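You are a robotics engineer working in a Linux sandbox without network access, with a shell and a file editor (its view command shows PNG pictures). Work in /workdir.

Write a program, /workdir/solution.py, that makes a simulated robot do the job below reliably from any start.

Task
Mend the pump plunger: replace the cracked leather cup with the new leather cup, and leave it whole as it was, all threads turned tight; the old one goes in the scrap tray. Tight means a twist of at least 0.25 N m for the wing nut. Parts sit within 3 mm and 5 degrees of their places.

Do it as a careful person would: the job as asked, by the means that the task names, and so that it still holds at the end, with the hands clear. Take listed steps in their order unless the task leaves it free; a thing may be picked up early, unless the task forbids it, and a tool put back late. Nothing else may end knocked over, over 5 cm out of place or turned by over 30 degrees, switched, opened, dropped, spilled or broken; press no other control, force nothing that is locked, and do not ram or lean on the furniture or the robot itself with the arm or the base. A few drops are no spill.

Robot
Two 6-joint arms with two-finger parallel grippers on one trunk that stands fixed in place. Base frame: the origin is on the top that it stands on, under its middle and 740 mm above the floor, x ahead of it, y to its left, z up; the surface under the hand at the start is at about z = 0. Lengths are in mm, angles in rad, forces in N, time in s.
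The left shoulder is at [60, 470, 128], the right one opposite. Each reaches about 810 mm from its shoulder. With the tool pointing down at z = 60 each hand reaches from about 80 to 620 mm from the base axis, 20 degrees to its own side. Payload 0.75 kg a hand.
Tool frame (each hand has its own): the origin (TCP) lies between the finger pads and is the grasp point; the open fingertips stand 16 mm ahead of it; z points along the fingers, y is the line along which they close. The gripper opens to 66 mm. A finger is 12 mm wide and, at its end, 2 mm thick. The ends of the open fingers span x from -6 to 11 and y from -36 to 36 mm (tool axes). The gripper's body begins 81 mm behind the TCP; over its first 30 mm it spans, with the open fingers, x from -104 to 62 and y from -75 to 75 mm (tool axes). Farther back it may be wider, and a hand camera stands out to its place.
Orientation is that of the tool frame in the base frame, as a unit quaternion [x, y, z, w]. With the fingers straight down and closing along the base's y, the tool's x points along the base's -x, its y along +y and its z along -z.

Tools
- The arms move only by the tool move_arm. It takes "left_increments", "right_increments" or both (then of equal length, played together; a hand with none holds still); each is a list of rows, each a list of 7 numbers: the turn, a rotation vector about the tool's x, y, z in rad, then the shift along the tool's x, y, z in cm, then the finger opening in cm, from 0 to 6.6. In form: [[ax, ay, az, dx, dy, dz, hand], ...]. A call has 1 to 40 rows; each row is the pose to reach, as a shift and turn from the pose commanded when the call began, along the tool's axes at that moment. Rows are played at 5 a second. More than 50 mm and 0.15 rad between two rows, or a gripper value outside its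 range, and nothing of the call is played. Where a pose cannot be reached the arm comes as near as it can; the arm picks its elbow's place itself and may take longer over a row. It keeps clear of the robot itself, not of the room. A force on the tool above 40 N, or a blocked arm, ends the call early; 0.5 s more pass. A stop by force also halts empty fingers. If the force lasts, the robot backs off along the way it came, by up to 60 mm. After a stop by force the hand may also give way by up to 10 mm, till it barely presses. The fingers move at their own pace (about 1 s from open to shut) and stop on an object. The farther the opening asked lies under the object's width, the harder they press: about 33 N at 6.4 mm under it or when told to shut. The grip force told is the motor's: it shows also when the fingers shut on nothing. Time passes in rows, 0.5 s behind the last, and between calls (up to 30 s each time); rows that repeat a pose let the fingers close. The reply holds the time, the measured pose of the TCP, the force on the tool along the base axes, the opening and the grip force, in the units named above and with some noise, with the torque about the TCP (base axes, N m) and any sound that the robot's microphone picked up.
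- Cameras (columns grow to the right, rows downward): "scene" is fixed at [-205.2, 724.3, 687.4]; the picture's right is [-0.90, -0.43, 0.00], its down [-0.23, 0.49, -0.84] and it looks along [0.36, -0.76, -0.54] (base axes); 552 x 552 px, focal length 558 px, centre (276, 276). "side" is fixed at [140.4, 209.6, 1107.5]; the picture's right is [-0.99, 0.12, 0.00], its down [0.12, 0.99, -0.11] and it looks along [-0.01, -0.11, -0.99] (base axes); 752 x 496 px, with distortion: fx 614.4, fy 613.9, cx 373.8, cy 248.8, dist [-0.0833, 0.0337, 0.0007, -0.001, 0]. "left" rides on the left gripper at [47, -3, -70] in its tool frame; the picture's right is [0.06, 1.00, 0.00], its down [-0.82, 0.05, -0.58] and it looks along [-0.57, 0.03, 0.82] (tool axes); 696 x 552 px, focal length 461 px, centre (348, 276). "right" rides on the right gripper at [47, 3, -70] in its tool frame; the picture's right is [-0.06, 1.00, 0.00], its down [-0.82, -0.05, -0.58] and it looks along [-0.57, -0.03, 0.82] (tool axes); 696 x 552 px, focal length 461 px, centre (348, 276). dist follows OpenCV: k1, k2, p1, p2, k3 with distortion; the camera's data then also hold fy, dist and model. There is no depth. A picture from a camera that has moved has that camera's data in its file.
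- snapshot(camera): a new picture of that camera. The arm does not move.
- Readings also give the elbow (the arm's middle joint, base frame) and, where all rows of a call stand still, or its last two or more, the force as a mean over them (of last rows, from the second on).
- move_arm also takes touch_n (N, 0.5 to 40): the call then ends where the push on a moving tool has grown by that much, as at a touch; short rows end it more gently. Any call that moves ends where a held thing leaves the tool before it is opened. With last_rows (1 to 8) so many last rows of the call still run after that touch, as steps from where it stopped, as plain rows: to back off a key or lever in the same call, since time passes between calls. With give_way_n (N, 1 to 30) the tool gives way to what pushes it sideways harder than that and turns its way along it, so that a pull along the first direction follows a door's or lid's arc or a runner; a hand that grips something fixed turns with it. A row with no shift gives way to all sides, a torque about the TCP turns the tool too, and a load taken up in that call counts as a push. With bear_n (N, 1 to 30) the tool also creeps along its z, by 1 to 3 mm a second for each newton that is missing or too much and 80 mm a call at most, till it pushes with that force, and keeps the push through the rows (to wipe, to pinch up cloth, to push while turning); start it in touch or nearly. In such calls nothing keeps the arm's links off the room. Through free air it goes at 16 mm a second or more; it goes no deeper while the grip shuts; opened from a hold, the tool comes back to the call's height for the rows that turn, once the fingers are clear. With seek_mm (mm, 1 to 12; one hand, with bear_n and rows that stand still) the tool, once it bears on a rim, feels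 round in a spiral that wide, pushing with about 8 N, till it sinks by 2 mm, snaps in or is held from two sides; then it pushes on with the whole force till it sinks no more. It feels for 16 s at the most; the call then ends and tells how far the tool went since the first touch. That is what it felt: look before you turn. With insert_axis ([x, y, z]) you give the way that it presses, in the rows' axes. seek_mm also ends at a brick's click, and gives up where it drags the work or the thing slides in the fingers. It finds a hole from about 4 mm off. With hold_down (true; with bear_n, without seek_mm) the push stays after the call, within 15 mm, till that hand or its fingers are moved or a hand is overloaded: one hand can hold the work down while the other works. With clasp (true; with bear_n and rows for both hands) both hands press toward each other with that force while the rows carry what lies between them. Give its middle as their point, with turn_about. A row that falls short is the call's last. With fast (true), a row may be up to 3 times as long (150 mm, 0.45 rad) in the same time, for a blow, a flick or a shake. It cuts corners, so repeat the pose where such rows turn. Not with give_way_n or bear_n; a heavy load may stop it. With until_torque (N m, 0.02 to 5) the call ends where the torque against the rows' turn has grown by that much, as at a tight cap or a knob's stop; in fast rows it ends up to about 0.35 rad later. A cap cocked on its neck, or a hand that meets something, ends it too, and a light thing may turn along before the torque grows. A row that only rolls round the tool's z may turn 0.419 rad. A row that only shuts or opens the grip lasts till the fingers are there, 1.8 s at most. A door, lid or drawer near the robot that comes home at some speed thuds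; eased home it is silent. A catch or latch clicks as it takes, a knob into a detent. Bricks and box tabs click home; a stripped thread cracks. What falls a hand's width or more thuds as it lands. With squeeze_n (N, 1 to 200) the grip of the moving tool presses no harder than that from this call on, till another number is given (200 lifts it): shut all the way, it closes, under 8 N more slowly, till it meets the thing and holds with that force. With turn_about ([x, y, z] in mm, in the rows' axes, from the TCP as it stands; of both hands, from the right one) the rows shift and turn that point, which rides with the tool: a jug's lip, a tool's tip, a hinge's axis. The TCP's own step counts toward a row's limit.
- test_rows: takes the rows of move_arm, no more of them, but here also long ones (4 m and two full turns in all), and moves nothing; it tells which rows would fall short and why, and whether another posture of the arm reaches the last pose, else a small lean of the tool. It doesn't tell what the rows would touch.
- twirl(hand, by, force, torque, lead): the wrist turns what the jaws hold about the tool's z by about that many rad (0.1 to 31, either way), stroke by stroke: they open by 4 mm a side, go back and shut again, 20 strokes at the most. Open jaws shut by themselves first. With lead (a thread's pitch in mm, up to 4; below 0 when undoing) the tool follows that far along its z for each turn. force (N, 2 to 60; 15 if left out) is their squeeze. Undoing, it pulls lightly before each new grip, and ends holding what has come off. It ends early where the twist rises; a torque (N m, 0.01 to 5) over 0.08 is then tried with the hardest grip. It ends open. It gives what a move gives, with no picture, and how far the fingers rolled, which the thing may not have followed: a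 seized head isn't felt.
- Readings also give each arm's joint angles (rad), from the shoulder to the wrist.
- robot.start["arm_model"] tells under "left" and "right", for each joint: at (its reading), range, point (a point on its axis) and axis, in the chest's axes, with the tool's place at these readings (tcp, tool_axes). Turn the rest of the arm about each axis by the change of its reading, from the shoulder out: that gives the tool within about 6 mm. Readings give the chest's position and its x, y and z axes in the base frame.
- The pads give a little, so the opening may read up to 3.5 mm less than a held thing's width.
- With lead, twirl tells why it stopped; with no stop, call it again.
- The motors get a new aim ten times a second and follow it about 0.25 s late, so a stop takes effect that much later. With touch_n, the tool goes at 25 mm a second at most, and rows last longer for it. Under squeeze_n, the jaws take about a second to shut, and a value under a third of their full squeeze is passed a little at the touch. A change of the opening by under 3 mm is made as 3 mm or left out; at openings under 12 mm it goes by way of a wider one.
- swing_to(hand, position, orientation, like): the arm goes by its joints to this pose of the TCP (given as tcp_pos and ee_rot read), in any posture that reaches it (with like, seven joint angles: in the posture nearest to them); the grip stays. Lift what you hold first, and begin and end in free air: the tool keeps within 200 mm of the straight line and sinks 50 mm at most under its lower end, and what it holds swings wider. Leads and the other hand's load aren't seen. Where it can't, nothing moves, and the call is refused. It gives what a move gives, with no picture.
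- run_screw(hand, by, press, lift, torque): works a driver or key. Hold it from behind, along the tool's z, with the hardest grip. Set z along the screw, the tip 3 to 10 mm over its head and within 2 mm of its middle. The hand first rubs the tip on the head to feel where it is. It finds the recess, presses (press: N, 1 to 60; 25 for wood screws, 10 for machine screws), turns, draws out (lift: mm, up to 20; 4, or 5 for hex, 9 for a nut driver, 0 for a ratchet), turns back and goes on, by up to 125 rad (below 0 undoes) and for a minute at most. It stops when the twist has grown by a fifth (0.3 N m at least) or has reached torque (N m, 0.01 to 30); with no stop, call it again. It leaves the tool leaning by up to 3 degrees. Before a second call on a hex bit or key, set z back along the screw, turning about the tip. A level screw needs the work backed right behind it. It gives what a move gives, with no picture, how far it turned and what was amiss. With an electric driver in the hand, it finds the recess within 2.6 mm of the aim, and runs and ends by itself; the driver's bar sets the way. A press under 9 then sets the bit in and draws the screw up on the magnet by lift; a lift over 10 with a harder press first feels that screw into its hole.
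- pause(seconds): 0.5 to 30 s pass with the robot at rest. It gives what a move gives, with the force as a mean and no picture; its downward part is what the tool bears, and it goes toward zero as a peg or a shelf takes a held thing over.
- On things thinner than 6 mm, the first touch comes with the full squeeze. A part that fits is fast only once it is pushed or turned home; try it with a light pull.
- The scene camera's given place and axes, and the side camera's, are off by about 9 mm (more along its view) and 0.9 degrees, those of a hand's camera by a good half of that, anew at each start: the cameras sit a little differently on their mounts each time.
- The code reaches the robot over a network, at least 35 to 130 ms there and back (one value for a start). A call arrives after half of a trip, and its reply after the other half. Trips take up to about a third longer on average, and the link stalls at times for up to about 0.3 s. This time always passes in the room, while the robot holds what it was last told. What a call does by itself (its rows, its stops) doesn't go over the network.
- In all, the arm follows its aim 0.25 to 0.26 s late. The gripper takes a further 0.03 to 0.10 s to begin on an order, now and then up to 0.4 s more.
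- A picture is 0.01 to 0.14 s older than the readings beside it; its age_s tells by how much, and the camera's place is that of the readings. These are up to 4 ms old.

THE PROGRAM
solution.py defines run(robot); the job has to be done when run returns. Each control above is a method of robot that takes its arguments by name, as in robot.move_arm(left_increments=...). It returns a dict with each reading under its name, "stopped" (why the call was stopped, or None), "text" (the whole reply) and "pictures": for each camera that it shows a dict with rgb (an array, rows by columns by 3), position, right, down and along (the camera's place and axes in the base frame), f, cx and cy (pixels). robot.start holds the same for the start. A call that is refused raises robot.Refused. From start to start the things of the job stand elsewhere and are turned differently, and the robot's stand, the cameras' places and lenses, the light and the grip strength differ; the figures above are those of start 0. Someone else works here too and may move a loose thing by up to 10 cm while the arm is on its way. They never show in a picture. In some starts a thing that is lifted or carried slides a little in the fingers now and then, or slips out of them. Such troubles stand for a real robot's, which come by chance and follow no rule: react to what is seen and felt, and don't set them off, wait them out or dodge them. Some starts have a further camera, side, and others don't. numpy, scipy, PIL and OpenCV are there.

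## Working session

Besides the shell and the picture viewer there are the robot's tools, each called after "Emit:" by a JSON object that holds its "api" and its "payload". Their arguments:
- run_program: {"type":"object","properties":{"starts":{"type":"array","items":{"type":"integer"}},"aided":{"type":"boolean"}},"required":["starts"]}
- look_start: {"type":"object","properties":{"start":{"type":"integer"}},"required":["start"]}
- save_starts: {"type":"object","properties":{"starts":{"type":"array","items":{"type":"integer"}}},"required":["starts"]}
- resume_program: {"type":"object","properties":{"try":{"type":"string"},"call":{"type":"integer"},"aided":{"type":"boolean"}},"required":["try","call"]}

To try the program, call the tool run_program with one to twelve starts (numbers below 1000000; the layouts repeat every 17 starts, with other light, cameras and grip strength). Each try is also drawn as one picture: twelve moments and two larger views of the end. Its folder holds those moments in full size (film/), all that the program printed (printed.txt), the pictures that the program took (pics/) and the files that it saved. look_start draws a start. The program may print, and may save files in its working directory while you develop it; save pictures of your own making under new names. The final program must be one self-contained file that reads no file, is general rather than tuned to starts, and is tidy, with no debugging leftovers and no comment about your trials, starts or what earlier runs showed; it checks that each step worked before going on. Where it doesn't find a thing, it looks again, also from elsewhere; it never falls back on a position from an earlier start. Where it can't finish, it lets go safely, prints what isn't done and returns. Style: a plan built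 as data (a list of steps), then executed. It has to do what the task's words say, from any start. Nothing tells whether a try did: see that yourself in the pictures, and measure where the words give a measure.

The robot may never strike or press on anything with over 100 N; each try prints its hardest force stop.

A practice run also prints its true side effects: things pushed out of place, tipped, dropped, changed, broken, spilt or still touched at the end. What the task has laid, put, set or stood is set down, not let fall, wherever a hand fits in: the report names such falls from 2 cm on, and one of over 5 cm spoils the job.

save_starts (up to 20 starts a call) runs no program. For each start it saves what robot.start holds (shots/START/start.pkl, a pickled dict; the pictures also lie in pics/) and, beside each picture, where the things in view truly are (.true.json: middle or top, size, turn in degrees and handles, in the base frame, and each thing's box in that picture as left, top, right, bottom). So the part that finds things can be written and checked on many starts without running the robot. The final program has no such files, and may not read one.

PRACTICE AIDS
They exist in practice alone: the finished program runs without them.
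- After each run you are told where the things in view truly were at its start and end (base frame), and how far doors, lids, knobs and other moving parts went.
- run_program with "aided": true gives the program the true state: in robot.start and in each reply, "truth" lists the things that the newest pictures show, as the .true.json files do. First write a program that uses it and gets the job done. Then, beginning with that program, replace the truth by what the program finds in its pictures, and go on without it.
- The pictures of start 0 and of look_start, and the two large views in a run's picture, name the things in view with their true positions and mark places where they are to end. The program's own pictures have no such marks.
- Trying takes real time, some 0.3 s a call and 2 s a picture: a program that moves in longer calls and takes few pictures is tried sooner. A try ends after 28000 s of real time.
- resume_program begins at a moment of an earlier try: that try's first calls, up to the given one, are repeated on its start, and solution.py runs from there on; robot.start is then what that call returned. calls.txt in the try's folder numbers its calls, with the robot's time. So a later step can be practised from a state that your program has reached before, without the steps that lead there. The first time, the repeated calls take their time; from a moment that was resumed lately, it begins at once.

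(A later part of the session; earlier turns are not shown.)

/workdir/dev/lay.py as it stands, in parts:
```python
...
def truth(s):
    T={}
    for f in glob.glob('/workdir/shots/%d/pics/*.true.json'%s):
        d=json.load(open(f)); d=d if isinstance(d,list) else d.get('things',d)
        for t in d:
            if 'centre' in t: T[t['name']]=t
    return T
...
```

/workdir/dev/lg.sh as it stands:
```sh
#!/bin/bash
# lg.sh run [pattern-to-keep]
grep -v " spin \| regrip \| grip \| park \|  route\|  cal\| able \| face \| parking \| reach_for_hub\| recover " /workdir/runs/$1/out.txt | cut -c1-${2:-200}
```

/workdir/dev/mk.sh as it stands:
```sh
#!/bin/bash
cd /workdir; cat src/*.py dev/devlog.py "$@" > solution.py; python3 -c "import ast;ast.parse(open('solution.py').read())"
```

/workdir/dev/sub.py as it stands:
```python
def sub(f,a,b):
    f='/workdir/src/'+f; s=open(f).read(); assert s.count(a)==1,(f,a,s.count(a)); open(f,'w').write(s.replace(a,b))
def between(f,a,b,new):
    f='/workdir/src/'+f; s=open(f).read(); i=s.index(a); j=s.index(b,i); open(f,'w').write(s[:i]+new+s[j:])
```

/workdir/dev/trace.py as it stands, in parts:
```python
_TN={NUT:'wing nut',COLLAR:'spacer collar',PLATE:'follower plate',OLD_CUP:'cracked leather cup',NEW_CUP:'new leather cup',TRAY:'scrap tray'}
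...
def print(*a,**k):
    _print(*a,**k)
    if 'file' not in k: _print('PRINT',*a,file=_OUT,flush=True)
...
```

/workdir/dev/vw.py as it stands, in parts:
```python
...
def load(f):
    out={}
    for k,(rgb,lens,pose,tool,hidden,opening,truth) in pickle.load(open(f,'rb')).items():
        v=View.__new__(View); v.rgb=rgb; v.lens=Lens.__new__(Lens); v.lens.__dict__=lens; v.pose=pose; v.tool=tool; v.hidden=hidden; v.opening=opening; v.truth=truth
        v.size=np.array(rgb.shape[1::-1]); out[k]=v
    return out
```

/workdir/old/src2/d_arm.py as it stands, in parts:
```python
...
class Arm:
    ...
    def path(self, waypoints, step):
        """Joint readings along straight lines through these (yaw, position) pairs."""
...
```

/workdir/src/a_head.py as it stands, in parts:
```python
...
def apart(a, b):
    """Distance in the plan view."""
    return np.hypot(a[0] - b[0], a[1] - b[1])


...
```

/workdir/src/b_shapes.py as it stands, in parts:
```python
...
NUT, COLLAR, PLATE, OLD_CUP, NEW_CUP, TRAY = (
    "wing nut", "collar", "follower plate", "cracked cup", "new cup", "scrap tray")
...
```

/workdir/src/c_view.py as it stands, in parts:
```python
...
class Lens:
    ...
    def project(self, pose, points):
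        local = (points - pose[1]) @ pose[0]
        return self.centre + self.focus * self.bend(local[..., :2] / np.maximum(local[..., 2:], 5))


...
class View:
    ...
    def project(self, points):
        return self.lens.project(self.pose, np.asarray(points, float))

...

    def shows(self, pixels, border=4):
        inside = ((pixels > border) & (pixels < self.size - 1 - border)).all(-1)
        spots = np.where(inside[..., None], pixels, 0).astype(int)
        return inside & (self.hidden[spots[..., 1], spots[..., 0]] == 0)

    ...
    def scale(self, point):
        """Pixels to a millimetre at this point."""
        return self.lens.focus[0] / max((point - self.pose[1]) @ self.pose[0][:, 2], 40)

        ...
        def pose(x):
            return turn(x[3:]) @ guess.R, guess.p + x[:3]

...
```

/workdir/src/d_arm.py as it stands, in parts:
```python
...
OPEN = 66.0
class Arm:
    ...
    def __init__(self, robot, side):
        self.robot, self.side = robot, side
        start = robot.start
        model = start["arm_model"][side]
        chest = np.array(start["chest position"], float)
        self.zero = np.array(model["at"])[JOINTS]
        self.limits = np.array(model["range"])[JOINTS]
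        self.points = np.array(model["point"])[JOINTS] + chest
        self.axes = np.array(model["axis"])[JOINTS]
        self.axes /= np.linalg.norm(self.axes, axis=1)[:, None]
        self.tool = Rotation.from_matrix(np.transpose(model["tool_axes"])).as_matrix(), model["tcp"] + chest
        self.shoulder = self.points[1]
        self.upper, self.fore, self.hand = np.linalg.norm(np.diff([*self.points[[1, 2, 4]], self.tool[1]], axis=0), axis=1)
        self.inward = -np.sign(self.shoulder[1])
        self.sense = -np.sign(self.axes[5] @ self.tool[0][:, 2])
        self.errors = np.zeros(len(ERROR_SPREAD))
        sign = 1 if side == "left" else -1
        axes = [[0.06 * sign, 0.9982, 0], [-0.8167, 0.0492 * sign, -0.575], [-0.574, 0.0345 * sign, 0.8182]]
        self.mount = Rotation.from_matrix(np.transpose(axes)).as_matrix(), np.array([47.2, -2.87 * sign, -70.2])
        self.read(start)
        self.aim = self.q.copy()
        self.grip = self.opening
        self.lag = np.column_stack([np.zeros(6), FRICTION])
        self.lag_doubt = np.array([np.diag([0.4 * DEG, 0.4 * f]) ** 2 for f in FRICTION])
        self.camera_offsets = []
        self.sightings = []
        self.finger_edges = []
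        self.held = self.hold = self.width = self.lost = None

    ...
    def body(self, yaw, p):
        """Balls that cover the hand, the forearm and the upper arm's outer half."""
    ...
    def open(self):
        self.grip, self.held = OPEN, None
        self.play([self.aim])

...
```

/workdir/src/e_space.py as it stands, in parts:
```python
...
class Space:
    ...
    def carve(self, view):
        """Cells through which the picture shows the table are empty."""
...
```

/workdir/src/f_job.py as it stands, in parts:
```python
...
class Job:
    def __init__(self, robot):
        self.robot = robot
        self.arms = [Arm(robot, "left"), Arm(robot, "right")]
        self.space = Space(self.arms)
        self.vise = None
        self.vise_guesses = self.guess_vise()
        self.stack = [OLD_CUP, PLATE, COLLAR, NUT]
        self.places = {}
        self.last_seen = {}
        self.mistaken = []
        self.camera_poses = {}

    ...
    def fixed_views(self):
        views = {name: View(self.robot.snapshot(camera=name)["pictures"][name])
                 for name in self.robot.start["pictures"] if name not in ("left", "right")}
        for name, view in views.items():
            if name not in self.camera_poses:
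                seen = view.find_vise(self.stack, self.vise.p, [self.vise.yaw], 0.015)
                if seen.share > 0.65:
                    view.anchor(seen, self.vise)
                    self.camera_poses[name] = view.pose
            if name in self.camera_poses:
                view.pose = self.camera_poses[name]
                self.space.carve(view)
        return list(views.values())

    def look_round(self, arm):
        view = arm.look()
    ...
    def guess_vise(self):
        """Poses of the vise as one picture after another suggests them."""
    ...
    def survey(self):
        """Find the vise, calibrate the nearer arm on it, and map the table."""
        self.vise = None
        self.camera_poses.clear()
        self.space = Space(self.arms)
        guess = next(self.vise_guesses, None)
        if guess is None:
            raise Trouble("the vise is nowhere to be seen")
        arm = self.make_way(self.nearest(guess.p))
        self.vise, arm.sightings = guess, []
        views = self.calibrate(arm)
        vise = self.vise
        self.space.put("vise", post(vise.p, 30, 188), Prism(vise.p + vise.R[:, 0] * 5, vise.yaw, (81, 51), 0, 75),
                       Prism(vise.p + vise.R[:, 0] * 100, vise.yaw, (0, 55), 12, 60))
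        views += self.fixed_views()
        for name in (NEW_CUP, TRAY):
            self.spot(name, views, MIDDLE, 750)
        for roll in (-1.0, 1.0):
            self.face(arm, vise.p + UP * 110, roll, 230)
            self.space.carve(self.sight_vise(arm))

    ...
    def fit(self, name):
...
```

Emit:
{"api": "run_program", "payload": {"starts": [4,2,0,9], "aided": true}}

```text
start 4: the program ran to its end; ended at 457 s after 344 calls; force stops 0; side effects: none; picture: runs/018_start4/film.png
truly, at the start (base frame, mm): new leather cup middle [95.0, 64.0, 9.0], turned -125.0 degrees; follower plate middle [184.0, -28.0, 130.0], turned 135.0 degrees; spacer collar middle [184.0, -28.0, 144.0], turned 135.0 degrees; wing nut middle [184.0, -28.0, 163.0], turned 135.0 degrees; cracked leather cup middle [184.0, -28.0, 113.0], turned 135.0 degrees; scrap top [343.0, -11.0, 4.0], turned 104.0 degrees; scrap tray middle [343.0, -11.0, 14.0], turned 104.0 degrees; pipe paste tin middle [71.0, -283.0, 25.0], turned 155.0 degrees; pump grease tin middle [240.0, -396.0, 35.0], turned 155.0 degrees
truly, at the end (base frame, mm): new leather cup middle [183.0, -29.0, 113.0], turned -121.0 degrees; follower plate middle [184.0, -29.0, 130.0], turned 142.0 degrees; spacer collar middle [184.0, -28.0, 144.0], turned 143.0 degrees; wing nut middle [267.0, -214.0, 10.0], turned -143.0 degrees; cracked leather cup middle [341.0, -13.0, 13.0], turned 90.0 degrees; scrap top [343.0, -11.0, 4.0], turned 104.0 degrees; pump grease tin middle [240.0, -396.0, 35.0], turned 155.0 degrees; pipe paste tin middle [71.0, -283.0, 25.0], turned 155.0 degrees
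Trying to start the wing nut on its thread: the wing nut left the fingers.
Trying to start the wing nut on its thread: the wing nut is not where it seemed to be.
Trying to start the wing nut on its thread: the wing nut is not where it seemed to be.
Trying to start the wing nut on its thread: the wing nut is not where it seemed to be.
Trying to start the wing nut on its thread: the wing nut is not where it seemed to be.
Trying to start the wing nut on its thread: the wing nut is not where it seemed to be.
Trying to start the wing nut on its thread: the wing nut is not where it seemed to be.
Not done: start the wing nut on its thread; run the wing nut down; tighten the wing nut; draw the hands back.

start 2: the program ran to its end; ended at 1 s after 2 calls; force stops 0; side effects: none; picture: runs/018_start2/film.png
truly, at the start (base frame, mm): new leather cup middle [105.0, 339.0, 9.0], turned -173.0 degrees; follower plate middle [160.0, 100.0, 130.0], turned 90.0 degrees; spacer collar middle [160.0, 100.0, 144.0], turned 90.0 degrees; wing nut middle [160.0, 100.0, 163.0], turned 90.0 degrees; cracked leather cup middle [160.0, 100.0, 113.0], turned 90.0 degrees; scrap top [206.0, -122.0, 4.0], turned 53.0 degrees
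truly, at the end (base frame, mm): new leather cup middle [105.0, 339.0, 9.0], turned -173.0 degrees; follower plate middle [160.0, 100.0, 130.0], turned 90.0 degrees; spacer collar middle [160.0, 100.0, 144.0], turned 90.0 degrees; wing nut middle [160.0, 100.0, 163.0], turned 90.0 degrees; cracked leather cup middle [160.0, 100.0, 113.0], turned 90.0 degrees; scrap top [206.0, -122.0, 4.0], turned 53.0 degrees
Trying to find the vise: 6.609999999999999 is not a number from 0 to 6.6.
Trying to find the vise: 6.609999999999999 is not a number from 0 to 6.6.
Trying to find the vise: the vise is nowhere to be seen.
Trying to find the vise: the vise is nowhere to be seen.
Trying to find the vise: the vise is nowhere to be seen.
Trying to find the vise: the vise is nowhere to be seen.
Trying to find the vise: the vise is nowhere to be seen.
Not done: find the vise; find the new cup; find the scrap tray; unscrew the wing nut; lay the wing nut aside; lay the collar aside; lay the follower plate aside; put the cracked cup in the scrap tray; fit the new cup; fit the follower plate; fit the collar; start the wing nut on its thread; run the wing nut down; tighten the wing nut; draw the hands back.

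start 0: the program ran to its end; ended at 506 s after 308 calls; force stops 0; side effects: none; picture: runs/018_start0/film.png
truly, at the start (base frame, mm): new leather cup middle [84.0, 110.0, 9.0], turned 133.0 degrees; follower plate middle [184.0, 42.0, 130.0], turned 135.0 degrees; spacer collar middle [184.0, 42.0, 144.0], turned 135.0 degrees; wing nut middle [184.0, 42.0, 163.0], turned 135.0 degrees; cracked leather cup middle [184.0, 42.0, 113.0], turned 135.0 degrees; scrap top [294.0, -137.0, 4.0], turned 121.0 degrees; scrap tray middle [294.0, -137.0, 14.0], turned 121.0 degrees; pump grease tin middle [240.0, -325.0, 35.0], turned 155.0 degrees; pipe paste tin middle [71.0, -212.0, 25.0], turned 155.0 degrees
truly, at the end (base frame, mm): new leather cup middle [184.0, 42.0, 113.0], turned 146.0 degrees; follower plate middle [184.0, 42.0, 130.0], turned 131.0 degrees; spacer collar middle [184.0, 42.0, 144.0], turned 129.0 degrees; wing nut middle [184.0, 42.0, 163.0], turned 43.0 degrees; cracked leather cup middle [295.0, -133.0, 13.0], turned 111.0 degrees; scrap top [294.0, -137.0, 4.0], turned 121.0 degrees; pump grease tin middle [240.0, -325.0, 35.0], turned 155.0 degrees; pipe paste tin middle [71.0, -212.0, 25.0], turned 155.0 degrees; scrap tray middle [294.0, -137.0, 14.0], turned 121.0 degrees
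The wing nut is tightened with 0.52 N m.
The plunger is mended.

start 9: the program ran to its end; ended at 2 s after 5 calls; force stops 0; side effects: none; picture: runs/018_start9/film.png
truly, at the start (base frame, mm): new leather cup middle [458.0, -53.0, 9.0], turned 63.0 degrees; follower plate middle [184.0, -42.0, 130.0], turned 45.0 degrees; spacer collar middle [184.0, -42.0, 144.0], turned 45.0 degrees; wing nut middle [184.0, -42.0, 163.0], turned 45.0 degrees; cracked leather cup middle [184.0, -42.0, 113.0], turned 45.0 degrees; scrap top [66.0, -196.0, 4.0], turned 65.0 degrees; leaflet middle [170.0, 238.0, 133.0], turned 38.0 degrees; scrap tray middle [66.0, -196.0, 14.0], turned 65.0 degrees
truly, at the end (base frame, mm): new leather cup middle [458.0, -53.0, 9.0], turned 63.0 degrees; follower plate middle [184.0, -42.0, 130.0], turned 45.0 degrees; spacer collar middle [184.0, -42.0, 144.0], turned 45.0 degrees; wing nut middle [184.0, -42.0, 163.0], turned 45.0 degrees; cracked leather cup middle [184.0, -42.0, 113.0], turned 45.0 degrees; scrap top [66.0, -196.0, 4.0], turned 65.0 degrees; leaflet middle [170.0, 238.0, 133.0], turned 38.0 degrees; scrap tray middle [66.0, -196.0, 14.0], turned 65.0 degrees
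Trying to find the vise: 6.609999999999999 is not a number from 0 to 6.6.
Trying to find the vise: 6.609999999999999 is not a number from 0 to 6.6.
Trying to find the vise: 6.609999999999999 is not a number from 0 to 6.6.
Trying to find the vise: the vise is nowhere to be seen.
Trying to find the vise: the vise is nowhere to be seen.
Trying to find the vise: the vise is nowhere to be seen.
Trying to find the vise: the vise is nowhere to be seen.
Trying to draw the hands back: 6.609999999999999 is not a number from 0 to 6.6.
Trying to draw the hands back: 6.609999999999999 is not a number from 0 to 6.6.
Not done: find the vise; find the new cup; find the scrap tray; unscrew the wing nut; lay the wing nut aside; lay the collar aside; lay the follower plate aside; put the cracked cup in the scrap tray; fit the new cup; fit the follower plate; fit the collar; start the wing nut on its thread; run the wing nut down; tighten the wing nut; draw the hands back.
```

```bash
cd /workdir; dev/lg.sh 018_start4 220 | sed -n '/lay the wing nut aside/,$p' | head -90
```

```text
=== #86 lay the wing nut aside t=142.0
#88-88 sight_hold [view] -> None [ 240.6 -151.    63.4] roll -1.05 F[-0.  0.  2.] Mz 0.00 op 21.4 Fit([-0.79  0.1  19.07] yaw 159 tilt 0.6 sh 0.98) TRUE [250.0, -152.0] z45.0 yaw -159.0 tilt 0
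#93-93 spot [wing nut, [view], [ 240. -150.    0.], 30] -> Fit([ 240.85 -149.72   -0.42] yaw 21 tilt 0.0 sh 0.97)   TRUE [249.0, -151.0] z0.0 yaw -159.0 tilt 0
#86-93 set_down [R, [ 240. -150.    0.]] -> view [ 240.  -148.5   65.8] roll -1.05 F[ 0.  0. -4.] Mz -0.02 op 65.8 
=== #93 lay the collar aside t=154.9
#95-102 reach_down [R, -1.82, [174.69 -26.18 156.5 ]] -> None rod+[  0.6   0.4 157.7] roll 0.00 F[2. 3. 3.] Mz 0.02 op 65.8 
#103-104 lift [R, collar, Fit([174.69 -26.18 138.  ] yaw 0 tilt 0.0 sh 0.00)] -> None rod+[  0.4   0.4 210.1] roll 0.00 F[-1. -8. -4.] Mz -0.01 op 23.2 Fit([ 0.49  0.   18.22] yaw -0 tilt 0.2 sh 1.00)
#106-106 sight_hold [view] -> None [ 168.6 -232.5   59.7] roll -0.01 F[-0. -0.  2.] Mz -0.03 op 23.2 Fit([ 0.2   0.15 17.39] yaw -0 tilt 0.3 sh 0.91) TRUE [177.0, -234.0] z41.0 yaw 133.0 tilt 1
#111-111 spot [collar, [view], [ 170. -230.    0.], 30] -> Fit([ 169.74 -230.03   -0.16] yaw 0 tilt 0.0 sh 0.76)   TRUE [178.0, -232.0] z0.0 yaw 133.0 tilt 0
#104-111 set_down [R, [ 170. -230.    0.]] -> view [ 188.4 -235.3   65.3] roll 0.06 F[-0. -0. -4.] Mz 0.06 op 65.8 
=== #111 lay the follower plate aside t=181.7
#113-118 reach_down [R, -1.82, [174.69 -26.18 140.5 ]] -> None rod+[  0.5  -0.1 140.5] roll 0.00 F[ 3.  9. -1.] Mz -0.03 op 65.8 
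#119-120 lift [R, follower plate, Fit([174.69 -26.18 122.  ] yaw 0 tilt 0.0 sh 0.00)] -> None rod+[  0.1  -0.3 208.1] roll 0.00 F[-2. -7. -5.] Mz -0.02 op 43.9 Fit([-0.31  0.   18.69] yaw 0 tilt 0.0 sh 1.00)
#122-122 sight_hold [view] -> None [ 349.4 -171.3   61.9] roll 0.00 F[0. 0. 1.] Mz -0.05 op 43.9 Fit([-1.63 -0.08 18.95] yaw -0 tilt 1.3 sh 0.67) TRUE [358.0, -173.0] z43.0 yaw 112.0 tilt 0
#127-127 spot [follower plate, [view], [ 350. -170.    0.], 30] -> Fit([ 349.5  -169.88    0.82] yaw 0 tilt 0.0 sh 0.82)   TRUE [357.0, -172.0] z0.0 yaw 112.0 tilt 0
#120-127 set_down [R, [ 350. -170.    0.]] -> view [ 344.3 -164.9   62.1] roll -0.02 F[ 1.  0. -4.] Mz -0.01 op 66.0 
=== #127 put the cracked cup in the scrap tray t=205.5
#129-138 reach_down [R, -1.82, [174.69 -26.18 122.5 ]] -> None rod+[ -0.1  -0.8 122.7] roll -0.00 F[ 0.  3. -3.] Mz -0.01 op 66.0 
#139-140 lift [R, cracked cup, Fit([174.69 -26.18 104.  ] yaw 0 tilt 0.0 sh 0.00)] -> None rod+[ -0.3  -0.4 211.1] roll 0.00 F[-2. -7. -4.] Mz 0.00 op 57.3 Fit([ 0.25 -0.   20.67] yaw 0 tilt 0.3 sh 1.00)
#142-142 sight_hold [view] -> None [336.2  -7.4  83.1] roll -0.26 F[2. 3. 1.] Mz 0.01 op 57.3 Fit([-0.83  0.03 19.78] yaw 0 tilt 0.7 sh 0.96) TRUE [345.0, -10.0] z62.0 yaw 105.0 tilt 1
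#144-144 spot [scrap tray, [view, view, view], [334.  -6.   0.], 130] -> Fit([332. -12.   0.] yaw 105 tilt 0.0 sh 0.71)   TRUE [343.0, -11.0] z0.0 yaw 104.0 tilt 0
#146-146 sight_hold [view] -> None [332.2 -13.2  65. ] roll -0.52 F[2. 2. 2.] Mz 0.03 op 57.3 Fit([-0.86  0.03 19.75] yaw 0 tilt 0.9 sh 0.95) TRUE [341.0, -16.0] z44.0 yaw 90.0 tilt 1
#151-151 spot [cracked cup, [view], [332. -12.   4.], 30] -> Fit([332.81 -10.82   4.91] yaw -0 tilt 0.0 sh 0.93)   TRUE [341.0, -13.0] z4.0 yaw 90.0 tilt 0
#144-151 set_down [R, [332. -12.   4.]] -> view [332.5 -10.9  61.2] roll -0.52 F[-0.  2. -4.] Mz -0.02 op 66.0 
#151-151 spot [scrap tray, [view], [332. -12.   0.], 130] -> Fit([342. -10.   0.] yaw 105 tilt 0.0 sh 0.52)   TRUE [343.0, -11.0] z0.0 yaw 104.0 tilt 0
=== #151 fit the new cup t=235.6
#153-153 spot [new cup, [view], [85.21 65.75  0.12], 120] -> Fit([85.64 66.21 -0.93] yaw 0 tilt 0.0 sh 0.86)   TRUE [95.0, 64.0] z0.0 yaw -125.0 tilt 0
#153-159 reach_down [R, -1.88, [85.64 66.21 17.57]] -> None [84.9 67.9 20. ] roll -0.26 F[0. 5. 1.] Mz 0.01 op 66.0 
#160-161 lift [R, new cup, Fit([85.64 66.21 -0.93] yaw 0 tilt 0.0 sh 0.86)] -> None [84.5 67.4 57.3] roll -0.26 F[ 0.  2. -2.] Mz 0.02 op 52.4 Fit([ 0.63 -0.   20.72] yaw 0 tilt 0.2 sh 1.00)
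#163-163 sight_hold [view] -> None rod+[  5.6  25.2 210.5] roll -0.01 F[ 4. 11.  3.] Mz -0.05 op 52.4 Fit([ 1.45 -0.03 18.91] yaw -0 tilt 0.6 sh 0.80) TRUE [189.0, -5.0] z191.0 yaw -122.0 tilt 0
#161-168 put_on_stud [R, 0.00, 10] -> None rod+[ -0.1   1.  159.2] roll -0.00 F[-1. -2.  2.] Mz -0.01 op 52.4 
#171-173 shows_on_rod [R, new cup] -> True rod+[ -3.4  -8.8 213.4] roll -0.00 F[ 3. 10.  3.] Mz -0.01 op 66.0 
=== #173 fit the follower plate t=267.1
#175-175 spot [follower plate, [view], [ 349.5  -169.88    0.82], 120] -> Fit([ 349.64 -169.28    0.29] yaw 0 tilt 0.0 sh 0.84)   TRUE [357.0, -172.0] z0.0 yaw 112.0 tilt 0
#175-185 reach_down [R, -2.34, [ 349.64 -169.28   18.79]] -> None [ 349.  -169.1   18.5] roll 0.00 F[-2. -2. -2.] Mz 0.03 op 66.0 
#186-187 lift [R, follower plate, Fit([ 349.64 -169.28    0.29] yaw 0 tilt 0.0 sh 0.84)] -> None [ 348.2 -170.7   59.4] roll -0.00 F[ 2.  0. -6.] Mz -0.03 op 43.9 Fit([ 0.05 -0.   18.41] yaw 0 tilt 0.2 sh 1.00)
#189-189 sight_hold [view] -> None rod+[  6.7  24.1 212.4] roll 0.00 F[2. 8. 0.] Mz 0.00 op 43.9 Fit([ 0.79  0.01 20.24] yaw 0 tilt 2.9 sh 0.78) TRUE [190.0, -5.0] z190.0 yaw 142.0 tilt 3
#187-191 put_on_stud [R, 0.00, 10] -> None rod+[ -0.3   0.2 171.1] roll -0.01 F[-1.  0. -1.] Mz -0.03 op 43.9 
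#194-196 shows_on_rod [R, follower plate] -> True rod+[ -2.1  -9.2 212.3] roll -0.00 F[ 2. 10.  2.] Mz -0.03 op 66.0 
=== #196 fit the collar t=298.6
#198-198 spot [collar, [view], [ 169.74 -230.03   -0.16], 120] -> Fit([ 230.62 -199.47    0.04] yaw -0 tilt 0.0 sh 0.74)   TRUE [239.0, -202.0] z0.0 yaw 137.0 tilt 0
#200-200 spot [collar, [view], [ 230.62 -199.47    0.04], 120] -> Fit([ 230.65 -199.16   -0.52] yaw 0 tilt 0.0 sh 0.76)   TRUE [239.0, -202.0] z0.0 yaw 137.0 tilt 0
#200-206 reach_down [R, -1.87, [ 230.65 -199.16   17.98]] -> None [ 231.1 -198.7   18.3] roll 0.26 F[ 2.  3. -4.] Mz 0.01 op 66.0 
#207-208 lift [R, collar, Fit([ 230.65 -199.16   -0.52] yaw 0 tilt 0.0 sh 0.76)] -> None [ 231.3 -197.5   62.4] roll 0.26 F[ 1.  1. -4.] Mz 0.00 op 23.2 Fit([ 2.08  0.   20.13] yaw -0 tilt 0.7 sh 1.00)
#210-210 sight_hold [view] -> None rod+[  3.9  20.5 215.9] roll -0.00 F[-0.  2.  1.] Mz 0.06 op 23.2 Fit([ 2.93  0.13 18.71] yaw -0 tilt 0.6 sh 0.76) TRUE [187.0, -10.0] z197.0 yaw 143.0 tilt 0
#208-218 put_on_stud [R, 0.00, 10] -> None rod+[  1.2   3.4 172.6] roll 0.00 F[-1. -2.  3.] Mz -0.01 op 23.2 
#221-223 shows_on_rod [R, collar] -> True rod+[ -2.5  -7.9 212.2] roll 0.00 F[ 3. 10.  3.] Mz 0.01 op 65.8 
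=== #223 start the wing nut on its thread t=334.4
#225-225 spot [wing nut, [view], [ 240.85 -149.72   -0.42], 120] -> Fit([ 240.27 -149.45   -0.35] yaw 22 tilt 0.0 sh 0.92)   TRUE [249.0, -151.0] z0.0 yaw -159.0 tilt 0
#225-233 reach_down [R, 3.13, [ 240.27 -149.45   18.15]] -> None [ 239.9 -149.5   17.6] roll -1.07 F[-0.  0.  2.] Mz 0.05 op 65.8 
#234-235 lift [R, wing nut, Fit([ 240.27 -149.45   -0.35] yaw 22 tilt 0.0 sh 0.92)] -> None [ 239.8 -149.6   63.4] roll -1.08 F[ 1.  2. -4.] Mz 0.01 op 21.4 Fit([ 0.09  0.   16.45] yaw 157 tilt 0.2 sh 1.00)
#236 move_arm t=353.1 heard: thud|stopped in row 7 (right hand): the held thing left the tool; the commanded pose is now the measured one
#235-236 put_on_stud [R, 1.57, 3.50] TROUBLE the wing nut left the fingers
PRINT Trying to start the wing nut on its thread: the wing nut left the fingers.
#239-239 spot [wing nut, [view, view], [ 237.37 -149.06    0.  ], 200] -> Fit([ 264.75 -210.96   -0.07] yaw 59 tilt 0.0 sh 0.71)   TRUE [267.0, -214.0] z-10.0 yaw -143.0 tilt 100
#241-241 spot [wing nut, [view], [ 264.75 -210.96   -0.07], 120] -> None   TRUE [267.0, -214.0] z-10.0 yaw -143.0 tilt 100
#243-243 spot [wing nut, [view, view], [ 264.75 -210.96    0.  ], 200] -> Fit([ 414.15 -297.82   -0.08] yaw -4 tilt 0.0 sh 0.70)   TRUE [267.0, -214.0] z-10.0 yaw -143.0 tilt 100
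#245-245 spot [wing nut, [view], [ 414.15 -297.82   -0.08], 120] -> None   TRUE [267.0, -214.0] z-10.0 yaw -143.0 tilt 100
#247-247 spot [wing nut, [view, view], [ 414.15 -297.82    0.  ], 200] -> Fit([ 384.31 -262.25    0.02] yaw 166 tilt 0.0 sh 0.66)   TRUE [267.0, -214.0] z-10.0 yaw -143.0 tilt 100
#249-249 spot [wing nut, [view], [ 384.31 -262.25    0.02], 120] -> None   TRUE [267.0, -214.0] z-10.0 yaw -143.0 tilt 100
#251-251 spot [wing nut, [view, view], [ 384.31 -262.25    0.  ], 200] -> Fit([ 452.49 -266.46    0.  ] yaw 165 tilt 0.0 sh 0.60)   TRUE [267.0, -214.0] z-10.0 yaw -143.0 tilt 100
#253-253 spot [wing nut, [view], [ 452.49 -266.46    0.  ], 120] -> None   TRUE [267.0, -214.0] z-10.0 yaw -143.0 tilt 100
#255-255 spot [wing nut, [view, view], [ 452.49 -266.46    0.  ], 200] -> Fit([ 413.69 -233.73    0.07] yaw 64 tilt 0.0 sh 0.68)   TRUE [267.0, -214.0] z-10.0 yaw -143.0 tilt 100
#257-257 spot [wing nut, [view], [ 413.69 -233.73    0.07], 120] -> None   TRUE [267.0, -214.0] z-10.0 yaw -143.0 tilt 100
PRINT Trying to start the wing nut on its thread: the wing nut is not where it seemed to be.
#259-259 spot [wing nut, [view, view], [ 413.69 -233.73    0.  ], 200] -> Fit([ 584.5  -320.05   -0.01] yaw 15 tilt 0.0 sh 0.84)   TRUE [267.0, -214.0] z-10.0 yaw -143.0 tilt 100
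#261-261 spot [wing nut, [view], [ 584.5  -320.05   -0.01], 120] -> None   TRUE [267.0, -214.0] z-10.0 yaw -143.0 tilt 100
#263-263 spot [wing nut, [view, view], [ 584.5  -320.05    0.  ], 200] -> Fit([ 641.16 -509.68   -0.15] yaw 53 tilt 0.0 sh 0.60)   TRUE [267.0, -214.0] z-10.0 yaw -143.0 tilt 100
#265-265 spot [wing nut, [view], [ 641.16 -509.68   -0.15], 120] -> None   TRUE [267.0, -214.0] z-10.0 yaw -143.0 tilt 100
#267-267 spot [wing nut, [view, view], [ 641.16 -509.68    0.  ], 200] -> Fit([ 595.69 -532.85    0.  ] yaw 88 tilt 0.0 sh 0.57)   TRUE [267.0, -214.0] z-10.0 yaw -143.0 tilt 100
#269-269 spot [wing nut, [view], [ 595.69 -532.85    0.  ], 120] -> None   TRUE [267.0, -214.0] z-10.0 yaw -143.0 tilt 100
#271-271 spot [wing nut, [view, view], [ 595.69 -532.85    0.  ], 200] -> Fit([ 548.67 -549.52   -0.01] yaw 143 tilt 0.0 sh 0.72)   TRUE [267.0, -214.0] z-10.0 yaw -143.0 tilt 100
#273-273 spot [wing nut, [view, view], [ 548.67 -549.52    0.  ], 200] -> Fit([ 481.52 -606.06    0.03] yaw 51 tilt 0.0 sh 0.71)   TRUE [267.0, -214.0] z-10.0 yaw -143.0 tilt 100
PRINT Trying to start the wing nut on its thread: the wing nut is not where it seemed to be.
#275-275 spot [wing nut, [view, view], [ 481.52 -606.06    0.  ], 200] -> Fit([ 626.35 -500.91    0.  ] yaw 36 tilt 0.0 sh 0.72)   TRUE [267.0, -214.0] z-10.0 yaw -143.0 tilt 100
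#277-277 spot [wing nut, [view], [ 626.35 -500.91    0.  ], 120] -> None   TRUE [267.0, -214.0] z-10.0 yaw -143.0 tilt 100
#279-279 spot [wing nut, [view, view], [ 626.35 -500.91    0.  ], 200] -> Fit([ 586.35 -499.86   -0.01] yaw 140 tilt 0.0 sh 0.70)   TRUE [267.0, -214.0] z-10.0 yaw -143.0 tilt 100
#281-281 spot [wing nut, [view], [ 586.35 -499.86   -0.01], 120] -> None   TRUE [267.0, -214.0] z-10.0 yaw -143.0 tilt 100
#283-283 spot [wing nut, [view, view], [ 586.35 -499.86    0.  ], 200] -> Fit([ 542.89 -463.21    0.01] yaw 157 tilt 0.0 sh 0.60)   TRUE [267.0, -214.0] z-10.0 yaw -143.0 tilt 100
#285-285 spot [wing nut, [view], [ 542.89 -463.21    0.01], 120] -> None   TRUE [267.0, -214.0] z-10.0 yaw -143.0 tilt 100
#287-287 spot [wing nut, [view, view], [ 542.89 -463.21    0.  ], 200] -> Fit([ 520.75 -458.38    0.14] yaw 88 tilt 0.0 sh 0.69)   TRUE [267.0, -214.0] z-10.0 yaw -143.0 tilt 100
#289-289 spot [wing nut, [view], [ 520.75 -458.38    0.14], 120] -> None   TRUE [267.0, -214.0] z-10.0 yaw -143.0 tilt 100
#291-291 spot [wing nut, [view, view], [ 520.75 -458.38    0.  ], 200] -> Fit([ 383.04 -540.      0.08] yaw 59 tilt 0.0 sh 0.58)   TRUE [267.0, -214.0] z-10.0 yaw -143.0 tilt 100
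PRINT Trying to start the wing nut on its thread: the wing nut is not where it seemed to be.
#293-293 spot [wing nut, [view, view], [ 383.04 -540.      0.  ], 200] -> Fit([ 469.9  -469.71    0.03] yaw 45 tilt 0.0 sh 0.68)   TRUE [267.0, -214.0] z-10.0 yaw -143.0 tilt 100
#295-295 spot [wing nut, [view], [ 469.9  -469.71    0.03], 120] -> None   TRUE [267.0, -214.0] z-10.0 yaw -143.0 tilt 100
#297-297 spot [wing nut, [view, view], [ 469.9  -469.71    0.  ], 200] -> Fit([ 447.42 -458.61    0.02] yaw 104 tilt 0.0 sh 0.69)   TRUE [267.0, -214.0] z-10.0 yaw -143.0 tilt 100
#299-299 spot [wing nut, [view], [ 447.42 -458.61    0.02], 120] -> None   TRUE [267.0, -214.0] z-10.0 yaw -143.0 tilt 100
#301-301 spot [wing nut, [view, view], [ 447.42 -458.61    0.  ], 200] -> Fit([ 498.8  -618.5     0.07] yaw 52 tilt 0.0 sh 0.58)   TRUE [267.0, -214.0] z-10.0 yaw -143.0 tilt 100
#303-303 spot [wing nut, [view, view], [ 498.8 -618.5    0. ], 200] -> Fit([ 493.69 -490.04    0.06] yaw 68 tilt 0.0 sh 0.53)   TRUE [267.0, -214.0] z-10.0 yaw -143.0 tilt 100
```

```bash
cd /workdir; dev/lg.sh 018_start0 220 | sed -n '/lay the wing nut aside/,$p' | grep -v reach_down | head -70
```

```text
=== #82 lay the wing nut aside t=136.8
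#84-84 sight_hold [view] -> None [149.4 190.4  61.4] roll 1.06 F[ 1. -1.  3.] Mz 0.04 op 21.4 Fit([-1.67 -0.11 18.62] yaw 25 tilt 1.3 sh 0.98) TRUE [152.0, 197.0] z44.0 yaw -37.0 tilt 0
#89-89 spot [wing nut, [view], [150. 190.   0.], 30] -> Fit([149.73 190.31  -0.8 ] yaw 143 tilt 0.0 sh 0.94)   TRUE [151.0, 197.0] z0.0 yaw -37.0 tilt 0
#82-89 set_down [L, [150. 190.   0.]] -> view [149.1 189.6  64.9] roll 1.05 F[-0. -0. -4.] Mz -0.04 op 65.8 
=== #89 lay the collar aside t=148.0
#97-98 lift [L, collar, Fit([180.16  34.68 138.  ] yaw 0 tilt 0.0 sh 0.00)] -> None rod+[ -0.6  -0.4 210.9] roll 0.01 F[-1.  7. -3.] Mz 0.00 op 23.2 Fit([-0.3  -0.   15.83] yaw -0 tilt 0.5 sh 1.00)
#100-100 sight_hold [view] -> None [290.1 150.7  62.5] roll 1.05 F[ 0. -1.  2.] Mz -0.01 op 23.2 Fit([-0.54  0.08 14.82] yaw -0 tilt 0.9 sh 0.77) TRUE [292.0, 159.0] z46.0 yaw -150.0 tilt 1
#105-105 spot [collar, [view], [290. 150.   0.], 30] -> Fit([290.59 149.1    0.67] yaw 0 tilt 0.0 sh 0.78)   TRUE [291.0, 157.0] z0.0 yaw -150.0 tilt 0
#98-105 set_down [L, [290. 150.   0.]] -> view [287.2 147.9  62.3] roll 1.05 F[ 0.  0. -4.] Mz 0.05 op 65.6 
=== #105 lay the follower plate aside t=175.3
#112-113 lift [L, follower plate, Fit([180.16  34.68 122.  ] yaw 0 tilt 0.0 sh 0.00)] -> None rod+[  0.   -0.4 206.7] roll 0.00 F[-2.  6. -4.] Mz -0.01 op 44.8 Fit([-0.43 -0.   20.8 ] yaw -0 tilt 0.1 sh 1.00)
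#115-115 sight_hold [view] -> None [340.   81.2  58.9] roll 0.53 F[ 2. -1.  1.] Mz 0.04 op 44.6 Fit([-1.01  0.28 20.55] yaw -0 tilt 0.8 sh 0.85) TRUE [342.0, 90.0] z37.0 yaw -177.0 tilt 1
#120-120 spot [follower plate, [view], [340.  80.   0.], 30] -> Fit([340.16  80.34   1.38] yaw 0 tilt 0.0 sh 0.86)   TRUE [342.0, 89.0] z0.0 yaw -178.0 tilt 0
#113-120 set_down [L, [340.  80.   0.]] -> view [340.2  78.9  60. ] roll 0.53 F[ 0. -0. -5.] Mz 0.02 op 66.0 
=== #120 put the cracked cup in the scrap tray t=201.2
#137-138 lift [R, cracked cup, Fit([180.16  34.68 104.  ] yaw 0 tilt 0.0 sh 0.00)] -> None rod+[  0.8  -0.5 212.2] roll 0.01 F[ -3. -12.  -6.] Mz 0.01 op 57.0 Fit([-1.24  0.   17.41] yaw 0 tilt 0.3 sh 1.00)
#140-140 sight_hold [view] -> None [ 289.5 -147.3   94.3] roll 0.00 F[0. 0. 2.] Mz 0.02 op 57.0 Fit([-2.18 -0.18 18.28] yaw -0 tilt 1.7 sh 0.89) TRUE [293.0, -139.0] z73.0 yaw 112.0 tilt 2
#142-142 spot [scrap tray, [view, view, view], [ 290. -146.    0.], 130] -> Fit([ 292. -140.    0.] yaw 120 tilt 0.0 sh 0.87)   TRUE [294.0, -137.0] z0.0 yaw 121.0 tilt 0
#144-144 sight_hold [view] -> None [ 291.5 -142.2   65.4] roll -0.00 F[1. 0. 1.] Mz -0.03 op 57.0 Fit([-2.16 -0.14 18.17] yaw -0 tilt 1.8 sh 0.88) TRUE [295.0, -134.0] z44.0 yaw 112.0 tilt 2
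#149-149 spot [cracked cup, [view], [ 292. -140.    4.], 30] -> Fit([ 293.12 -139.35    5.55] yaw 0 tilt 0.0 sh 0.95)   TRUE [295.0, -133.0] z4.0 yaw 111.0 tilt 0
#142-149 set_down [R, [ 292. -140.    4.]] -> view [ 288.9 -139.3   62.9] roll -0.01 F[ 0.  0. -4.] Mz -0.03 op 65.9 
#149-149 spot [scrap tray, [view], [ 292. -140.    0.], 130] -> Fit([ 294. -134.    0.] yaw 120 tilt 0.0 sh 0.49)   TRUE [294.0, -137.0] z0.0 yaw 121.0 tilt 0
=== #149 fit the new cup t=245.1
#152-152 spot [new cup, [view], [ 80.77 102.94  -0.09], 120] -> Fit([ 81.65 102.75  -1.06] yaw 0 tilt 0.0 sh 0.93)   TRUE [84.0, 110.0] z0.0 yaw 133.0 tilt 0
#155-156 lift [L, new cup, Fit([ 81.65 102.75  -1.06] yaw 0 tilt 0.0 sh 0.93)] -> None [ 82.1 104.2  61.4] roll 0.00 F[ 0. -2. -4.] Mz -0.05 op 52.9 Fit([-0.4  -0.   17.55] yaw -0 tilt 0.1 sh 1.00)
#158-158 sight_hold [view] -> None rod+[  4.1 -21.1 216.9] roll -0.00 F[-0.  2.  0.] Mz 0.04 op 52.9 Fit([ 0.29 -0.2  16.89] yaw -0 tilt 0.6 sh 0.90) TRUE [188.0, 21.0] z199.0 yaw 145.0 tilt 0
#156-162 put_on_stud [L, 0.00, 10] -> None rod+[  0.4  -0.8 156. ] roll 0.00 F[ 0. -0.  2.] Mz 0.01 op 52.9 
#165-167 shows_on_rod [L, new cup] -> True rod+[ -2.6   8.4 211.4] roll -0.00 F[  2. -10.   3.] Mz 0.03 op 65.9 
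=== #167 fit the follower plate t=277.6
#169-169 spot [follower plate, [view], [340.16  80.34   1.38], 120] -> Fit([340.29  80.48   1.22] yaw 0 tilt 0.0 sh 0.86)   TRUE [342.0, 89.0] z0.0 yaw -178.0 tilt 0
#173-174 lift [L, follower plate, Fit([340.29  80.48   1.22] yaw 0 tilt 0.0 sh 0.86)] -> None [337.9  82.   58.2] roll 0.53 F[ 0.  0. -5.] Mz -0.04 op 44.3 Fit([-0.53 -0.   17.27] yaw -0 tilt 0.3 sh 1.00)
#176-176 sight_hold [view] -> None rod+[  5.  -23.  205.7] roll 0.00 F[  3. -11.   2.] Mz 0.03 op 44.3 Fit([-1.33  0.29 17.71] yaw -0 tilt 1.6 sh 0.84) TRUE [190.0, 19.0] z188.0 yaw 131.0 tilt 0
#174-181 put_on_stud [L, 0.00, 10] -> None rod+[ -0.2   0.4 175.1] roll 0.00 F[ 0. -1.  0.] Mz -0.03 op 44.3 
#184-186 shows_on_rod [L, follower plate] -> True rod+[ -2.3   9.2 214.1] roll 0.00 F[  2. -10.   2.] Mz -0.03 op 66.0 
=== #186 fit the collar t=309.4
#188-188 spot [collar, [view], [290.59 149.1    0.67], 120] -> Fit([290.8  148.61   0.74] yaw 0 tilt 0.0 sh 0.78)   TRUE [291.0, 157.0] z0.0 yaw -150.0 tilt 0
#195-196 lift [L, collar, Fit([290.8  148.61   0.74] yaw 0 tilt 0.0 sh 0.78)] -> None [289.3 147.7  62.7] roll 1.04 F[ 0.  1. -5.] Mz 0.00 op 23.2 Fit([-1.29  0.   18.39] yaw 0 tilt 0.2 sh 1.00)
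#198-198 sight_hold [view] -> None rod+[  6.8 -24.2 209.3] roll -0.00 F[  2. -12.   3.] Mz 0.01 op 23.2 Fit([-0.77  0.1  17.62] yaw -0 tilt 1.1 sh 0.74) TRUE [191.0, 17.0] z191.0 yaw 129.0 tilt 0
#196-204 put_on_stud [L, 0.00, 10] -> None rod+[  0.2   0.8 171.6] roll -0.00 F[ 0. -2.  2.] Mz -0.01 op 23.2 
#207-209 shows_on_rod [L, collar] -> True rod+[ -2.5   9.2 213.2] roll 0.00 F[  2. -10.   4.] Mz 0.01 op 65.8 
=== #209 start the wing nut on its thread t=344.7
#211-211 spot [wing nut, [view], [149.73 190.31  -0.8 ], 120] -> Fit([145.09 256.81  -0.32] yaw 150 tilt 0.0 sh 0.87)   TRUE [146.0, 263.0] z0.0 yaw -30.0 tilt 0
#213-213 spot [wing nut, [view], [145.09 256.81  -0.32], 120] -> Fit([146.06 255.86  -0.44] yaw 150 tilt 0.0 sh 0.65)   TRUE [146.0, 263.0] z0.0 yaw -30.0 tilt 0
#219-220 lift [L, wing nut, Fit([146.06 255.86  -0.44] yaw 150 tilt 0.0 sh 0.65)] -> None [144.8 255.3  63. ] roll 0.28 F[-0. -1. -4.] Mz -0.02 op 21.4 Fit([-0.81  0.   16.9 ] yaw -22 tilt 0.3 sh 1.00)
#222-222 sight_hold [view] -> None rod+[ 22.9   6.6 213.3] roll 1.51 F[ 2. -5.  3.] Mz 0.01 op 21.4 Fit([-0.26  0.15 16.32] yaw -23 tilt 0.6 sh 0.88) TRUE [207.0, 49.0] z197.0 yaw 38.0 tilt 0
#220-228 put_on_stud [L, 1.57, 3.50] -> None rod+[ -0.9  -0.1 177. ] roll 1.57 F[-0. -1. 13.] Mz 0.01 op 21.4 
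#229-231 thread_holds [L] -> True rod+[  0.5   0.3 176. ] roll -1.56 F[ 0. -1. 13.] Mz 0.07 op 21.4 
=== #233 run the wing nut down t=381.7
#233-235 sight_nut [L] -> Fit([179.84  34.56 159.04] yaw 38 tilt 0.0 sh 0.86) rod+[  0.8   9.2 210.9] roll -0.51 F[ 2. -8.  3.] Mz -0.02 op 65.6  TRUE [184.0, 42.0] z160.0 yaw -141.0 tilt 0
#286 move_arm t=480.0 stopped in row 21 (left hand): the torque grew by the amount asked; the commanded pose is now the measured one
#288-290 sight_nut [L] -> Fit([179.86  34.79 149.28] yaw 45 tilt 0.0 sh 0.83) rod+[  2.2  10.2 213.7] roll -0.50 F[ 3. -9.  2.] Mz 0.02 op 65.5  TRUE [184.0, 42.0] z150.0 yaw 45.0 tilt 0
=== #290 tighten the wing nut t=484.3
#290-292 sight_nut [L] -> Fit([180.03  34.81 148.72] yaw 45 tilt 0.0 sh 0.81) rod+[  2.5  10.3 212.1] roll -0.51 F[ 0. -1.  3.] Mz 0.01 op 65.5  TRUE [184.0, 42.0] z150.0 yaw 45.0 tilt 0
PRINT The wing nut is tightened with 0.52 N m.
=== #307 draw the hands back t=502.4
PRINT The plunger is mended.
```

```bash
cd /workdir; python3 - <<'E'
import pickle,numpy as np
np.set_printoptions(precision=1,suppress=True,linewidth=200)
rec=pickle.load(open('runs/018_start4/rec.pkl','rb'))
for i in (234,235,236):
    n,kw,r=rec[i]; print(i,r['clock'],r['right_tcp_pos'],r['right_opening'],len(kw['right_increments'])); print(np.array(kw['right_increments'])[:10,3:6].T)
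for i in (238,239,241):
    for t in rec[i][2].get('truth') or []:
        if t['name']=='wing nut': print(t)
rec=pickle.load(open('runs/017_start3/rec.pkl','rb'))
for i in (122,123):
    n,kw,r=rec[i]; print(i,r['clock'],r['left_tcp_pos'],r['left_opening'],len(kw['left_increments']),r['text'][-200:]); print(np.array(kw['left_increments'])[:10,3:6].T)
E
python3 dev/pm.py 018_start4 3 0.75 238 239 241
```

```text
234 348.6 [245.3, -144.4, 17.1] 21.4 1
[[0.]
 [0.]
 [0.]]
235 350.5 [244.8, -143.9, 64.3] 21.4 7
[[-0.3 -0.3 -0.4 -0.4 -0.4 -0.4 -0.4]
 [ 0.5  0.6  0.6  0.6  0.6  0.6  0.6]
 [-1.9 -2.7 -3.4 -4.2 -5.  -5.7 -5.7]]
236 353.1 [242.7, -144.0, 221.1] 0.0 40
[[  0.   -0.1  -0.2  -0.2  -0.3  -0.4  -0.2  -0.    0.2   0.4]
 [  0.2   0.3   0.4   0.5   0.6   0.7   1.1   1.5   1.9   2.2]
 [ -2.7  -5.3  -7.9 -10.5 -13.1 -15.8 -15.2 -14.7 -14.6 -14.6]]
{'name': 'wing nut', 'centre': [267.0, -214.0, 10.0], 'size': [55.0, 24.0, 26.0], 'yaw': -143.0, 'tilt': 100, 'foot_top_z': [-10.0, 30.0]}
{'name': 'wing nut', 'centre': [267.0, -214.0, 10.0], 'size': [55.0, 24.0, 26.0], 'yaw': -143.0, 'tilt': 100, 'foot_top_z': [-10.0, 30.0]}
{'name': 'wing nut', 'centre': [267.0, -214.0, 10.0], 'size': [55.0, 24.0, 26.0], 'yaw': -143.0, 'tilt': 100, 'foot_top_z': [-10.0, 30.0]}
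122 211.1 [173.1, 189.1, 138.4] 43.8 1 3]
right_elbow: [19.2, -470.0, 430.9]
left joints allow a turn about the tool's z of: [2.967, -2.967]
chest position: [0.1, -0.0, 128.0]
chest axes: [[1.0, 0.0, 0.0], [0.0, 1.0, 0.0], [0.0, 0.0, 1.0]]
[[0.]
 [0.]
 [0.]]
123 213.4 [172.8, 189.7, 180.4] 9.9 11 hest position: [0.1, -0.0, 128.0]
chest axes: [[1.0, 0.0, 0.0], [0.0, 1.0, 0.0], [0.0, 0.0, 1.0]]
stopped in row 6 (left hand): the held thing left the tool; the commanded pose is now the measured one
[[-0.2 -0.2 -0.1 -0.1 -0.1 -0.  -0.   0.   0.1  0.1]
 [-0.  -0.  -0.1 -0.1 -0.1 -0.1 -0.1 -0.1 -0.1 -0.1]
 [-1.4 -2.1 -2.8 -3.6 -4.3 -5.  -5.8 -6.5 -7.3 -8. ]]
```

View /workdir/v/m.png

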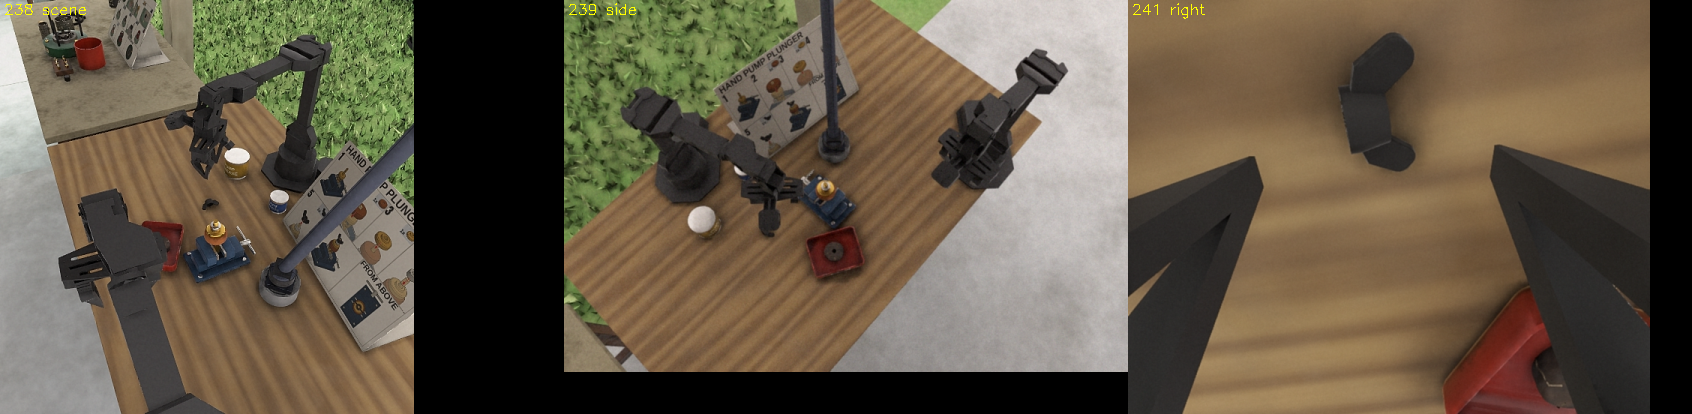

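```bash
cd /workdir; python3 - <<'E'
import sys; sys.path.insert(0,'dev')
from sub import *
sub('d_arm.py','        self.grip = self.opening\n','        self.grip = OPEN\n')
f='f_job.py'
sub(f,'        self.vise_guesses = self.guess_vise()\n','        self.false_vises = []\n')
sub(f,'''        guess = next(self.vise_guesses, None)
''','''        guess = next((fit for fit in self.guess_vise() if sum(apart(fit.p, p) < 30 for p in self.false_vises) < 2), None)
''')
sub(f,'''        self.vise, arm.sightings = guess, []
''','''        self.vise, arm.sightings = guess, []
        self.false_vises.append(guess.p)
''')
sub(f,'''                self.space.carve(view)
        return list(views.values())''','''                self.space.carve(view)
            for arm in self.arms:
                view.hide_balls(arm.body(arm.yaw, arm.position) + [0, 0, 0, 20])
        return list(views.values())''')
sub('c_view.py','''    def shows(self, pixels''','''    def hide_balls(self, balls):
        for centre, radius in zip(balls[:, :3], balls[:, 3]):
            if (centre - self.pose[1]) @ self.pose[0][:, 2] > 2 * radius:
                cv2.circle(self.hidden, self.project(centre).astype(int).tolist(), int(radius * self.scale(centre)), 1, -1)

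    def shows(self, pixels''')
E
cat > dev/stop_odd.py <<'E'
class _Stop(Exception): pass
_spot0=Job.spot
def _spot1(self,name,views,near,reach):
    r=_spot0(self,name,views,near,reach)
    t=self.robot.truth.get(_TN.get(name))
    if t and name!=TRAY and (t['tilt']>12 or t['foot_top_z'][0]>6):
        print('ODD',name,t['centre'],'tilt',t['tilt'],'call',self.robot.n); raise _Stop()
    return r
Job.spot=_spot1
_run1=run
def run(robot):
    try: _run1(robot)
    except _Stop: pass
E
dev/mk.sh dev/trace.py dev/stop_odd.py
```

```text
(no output)
```

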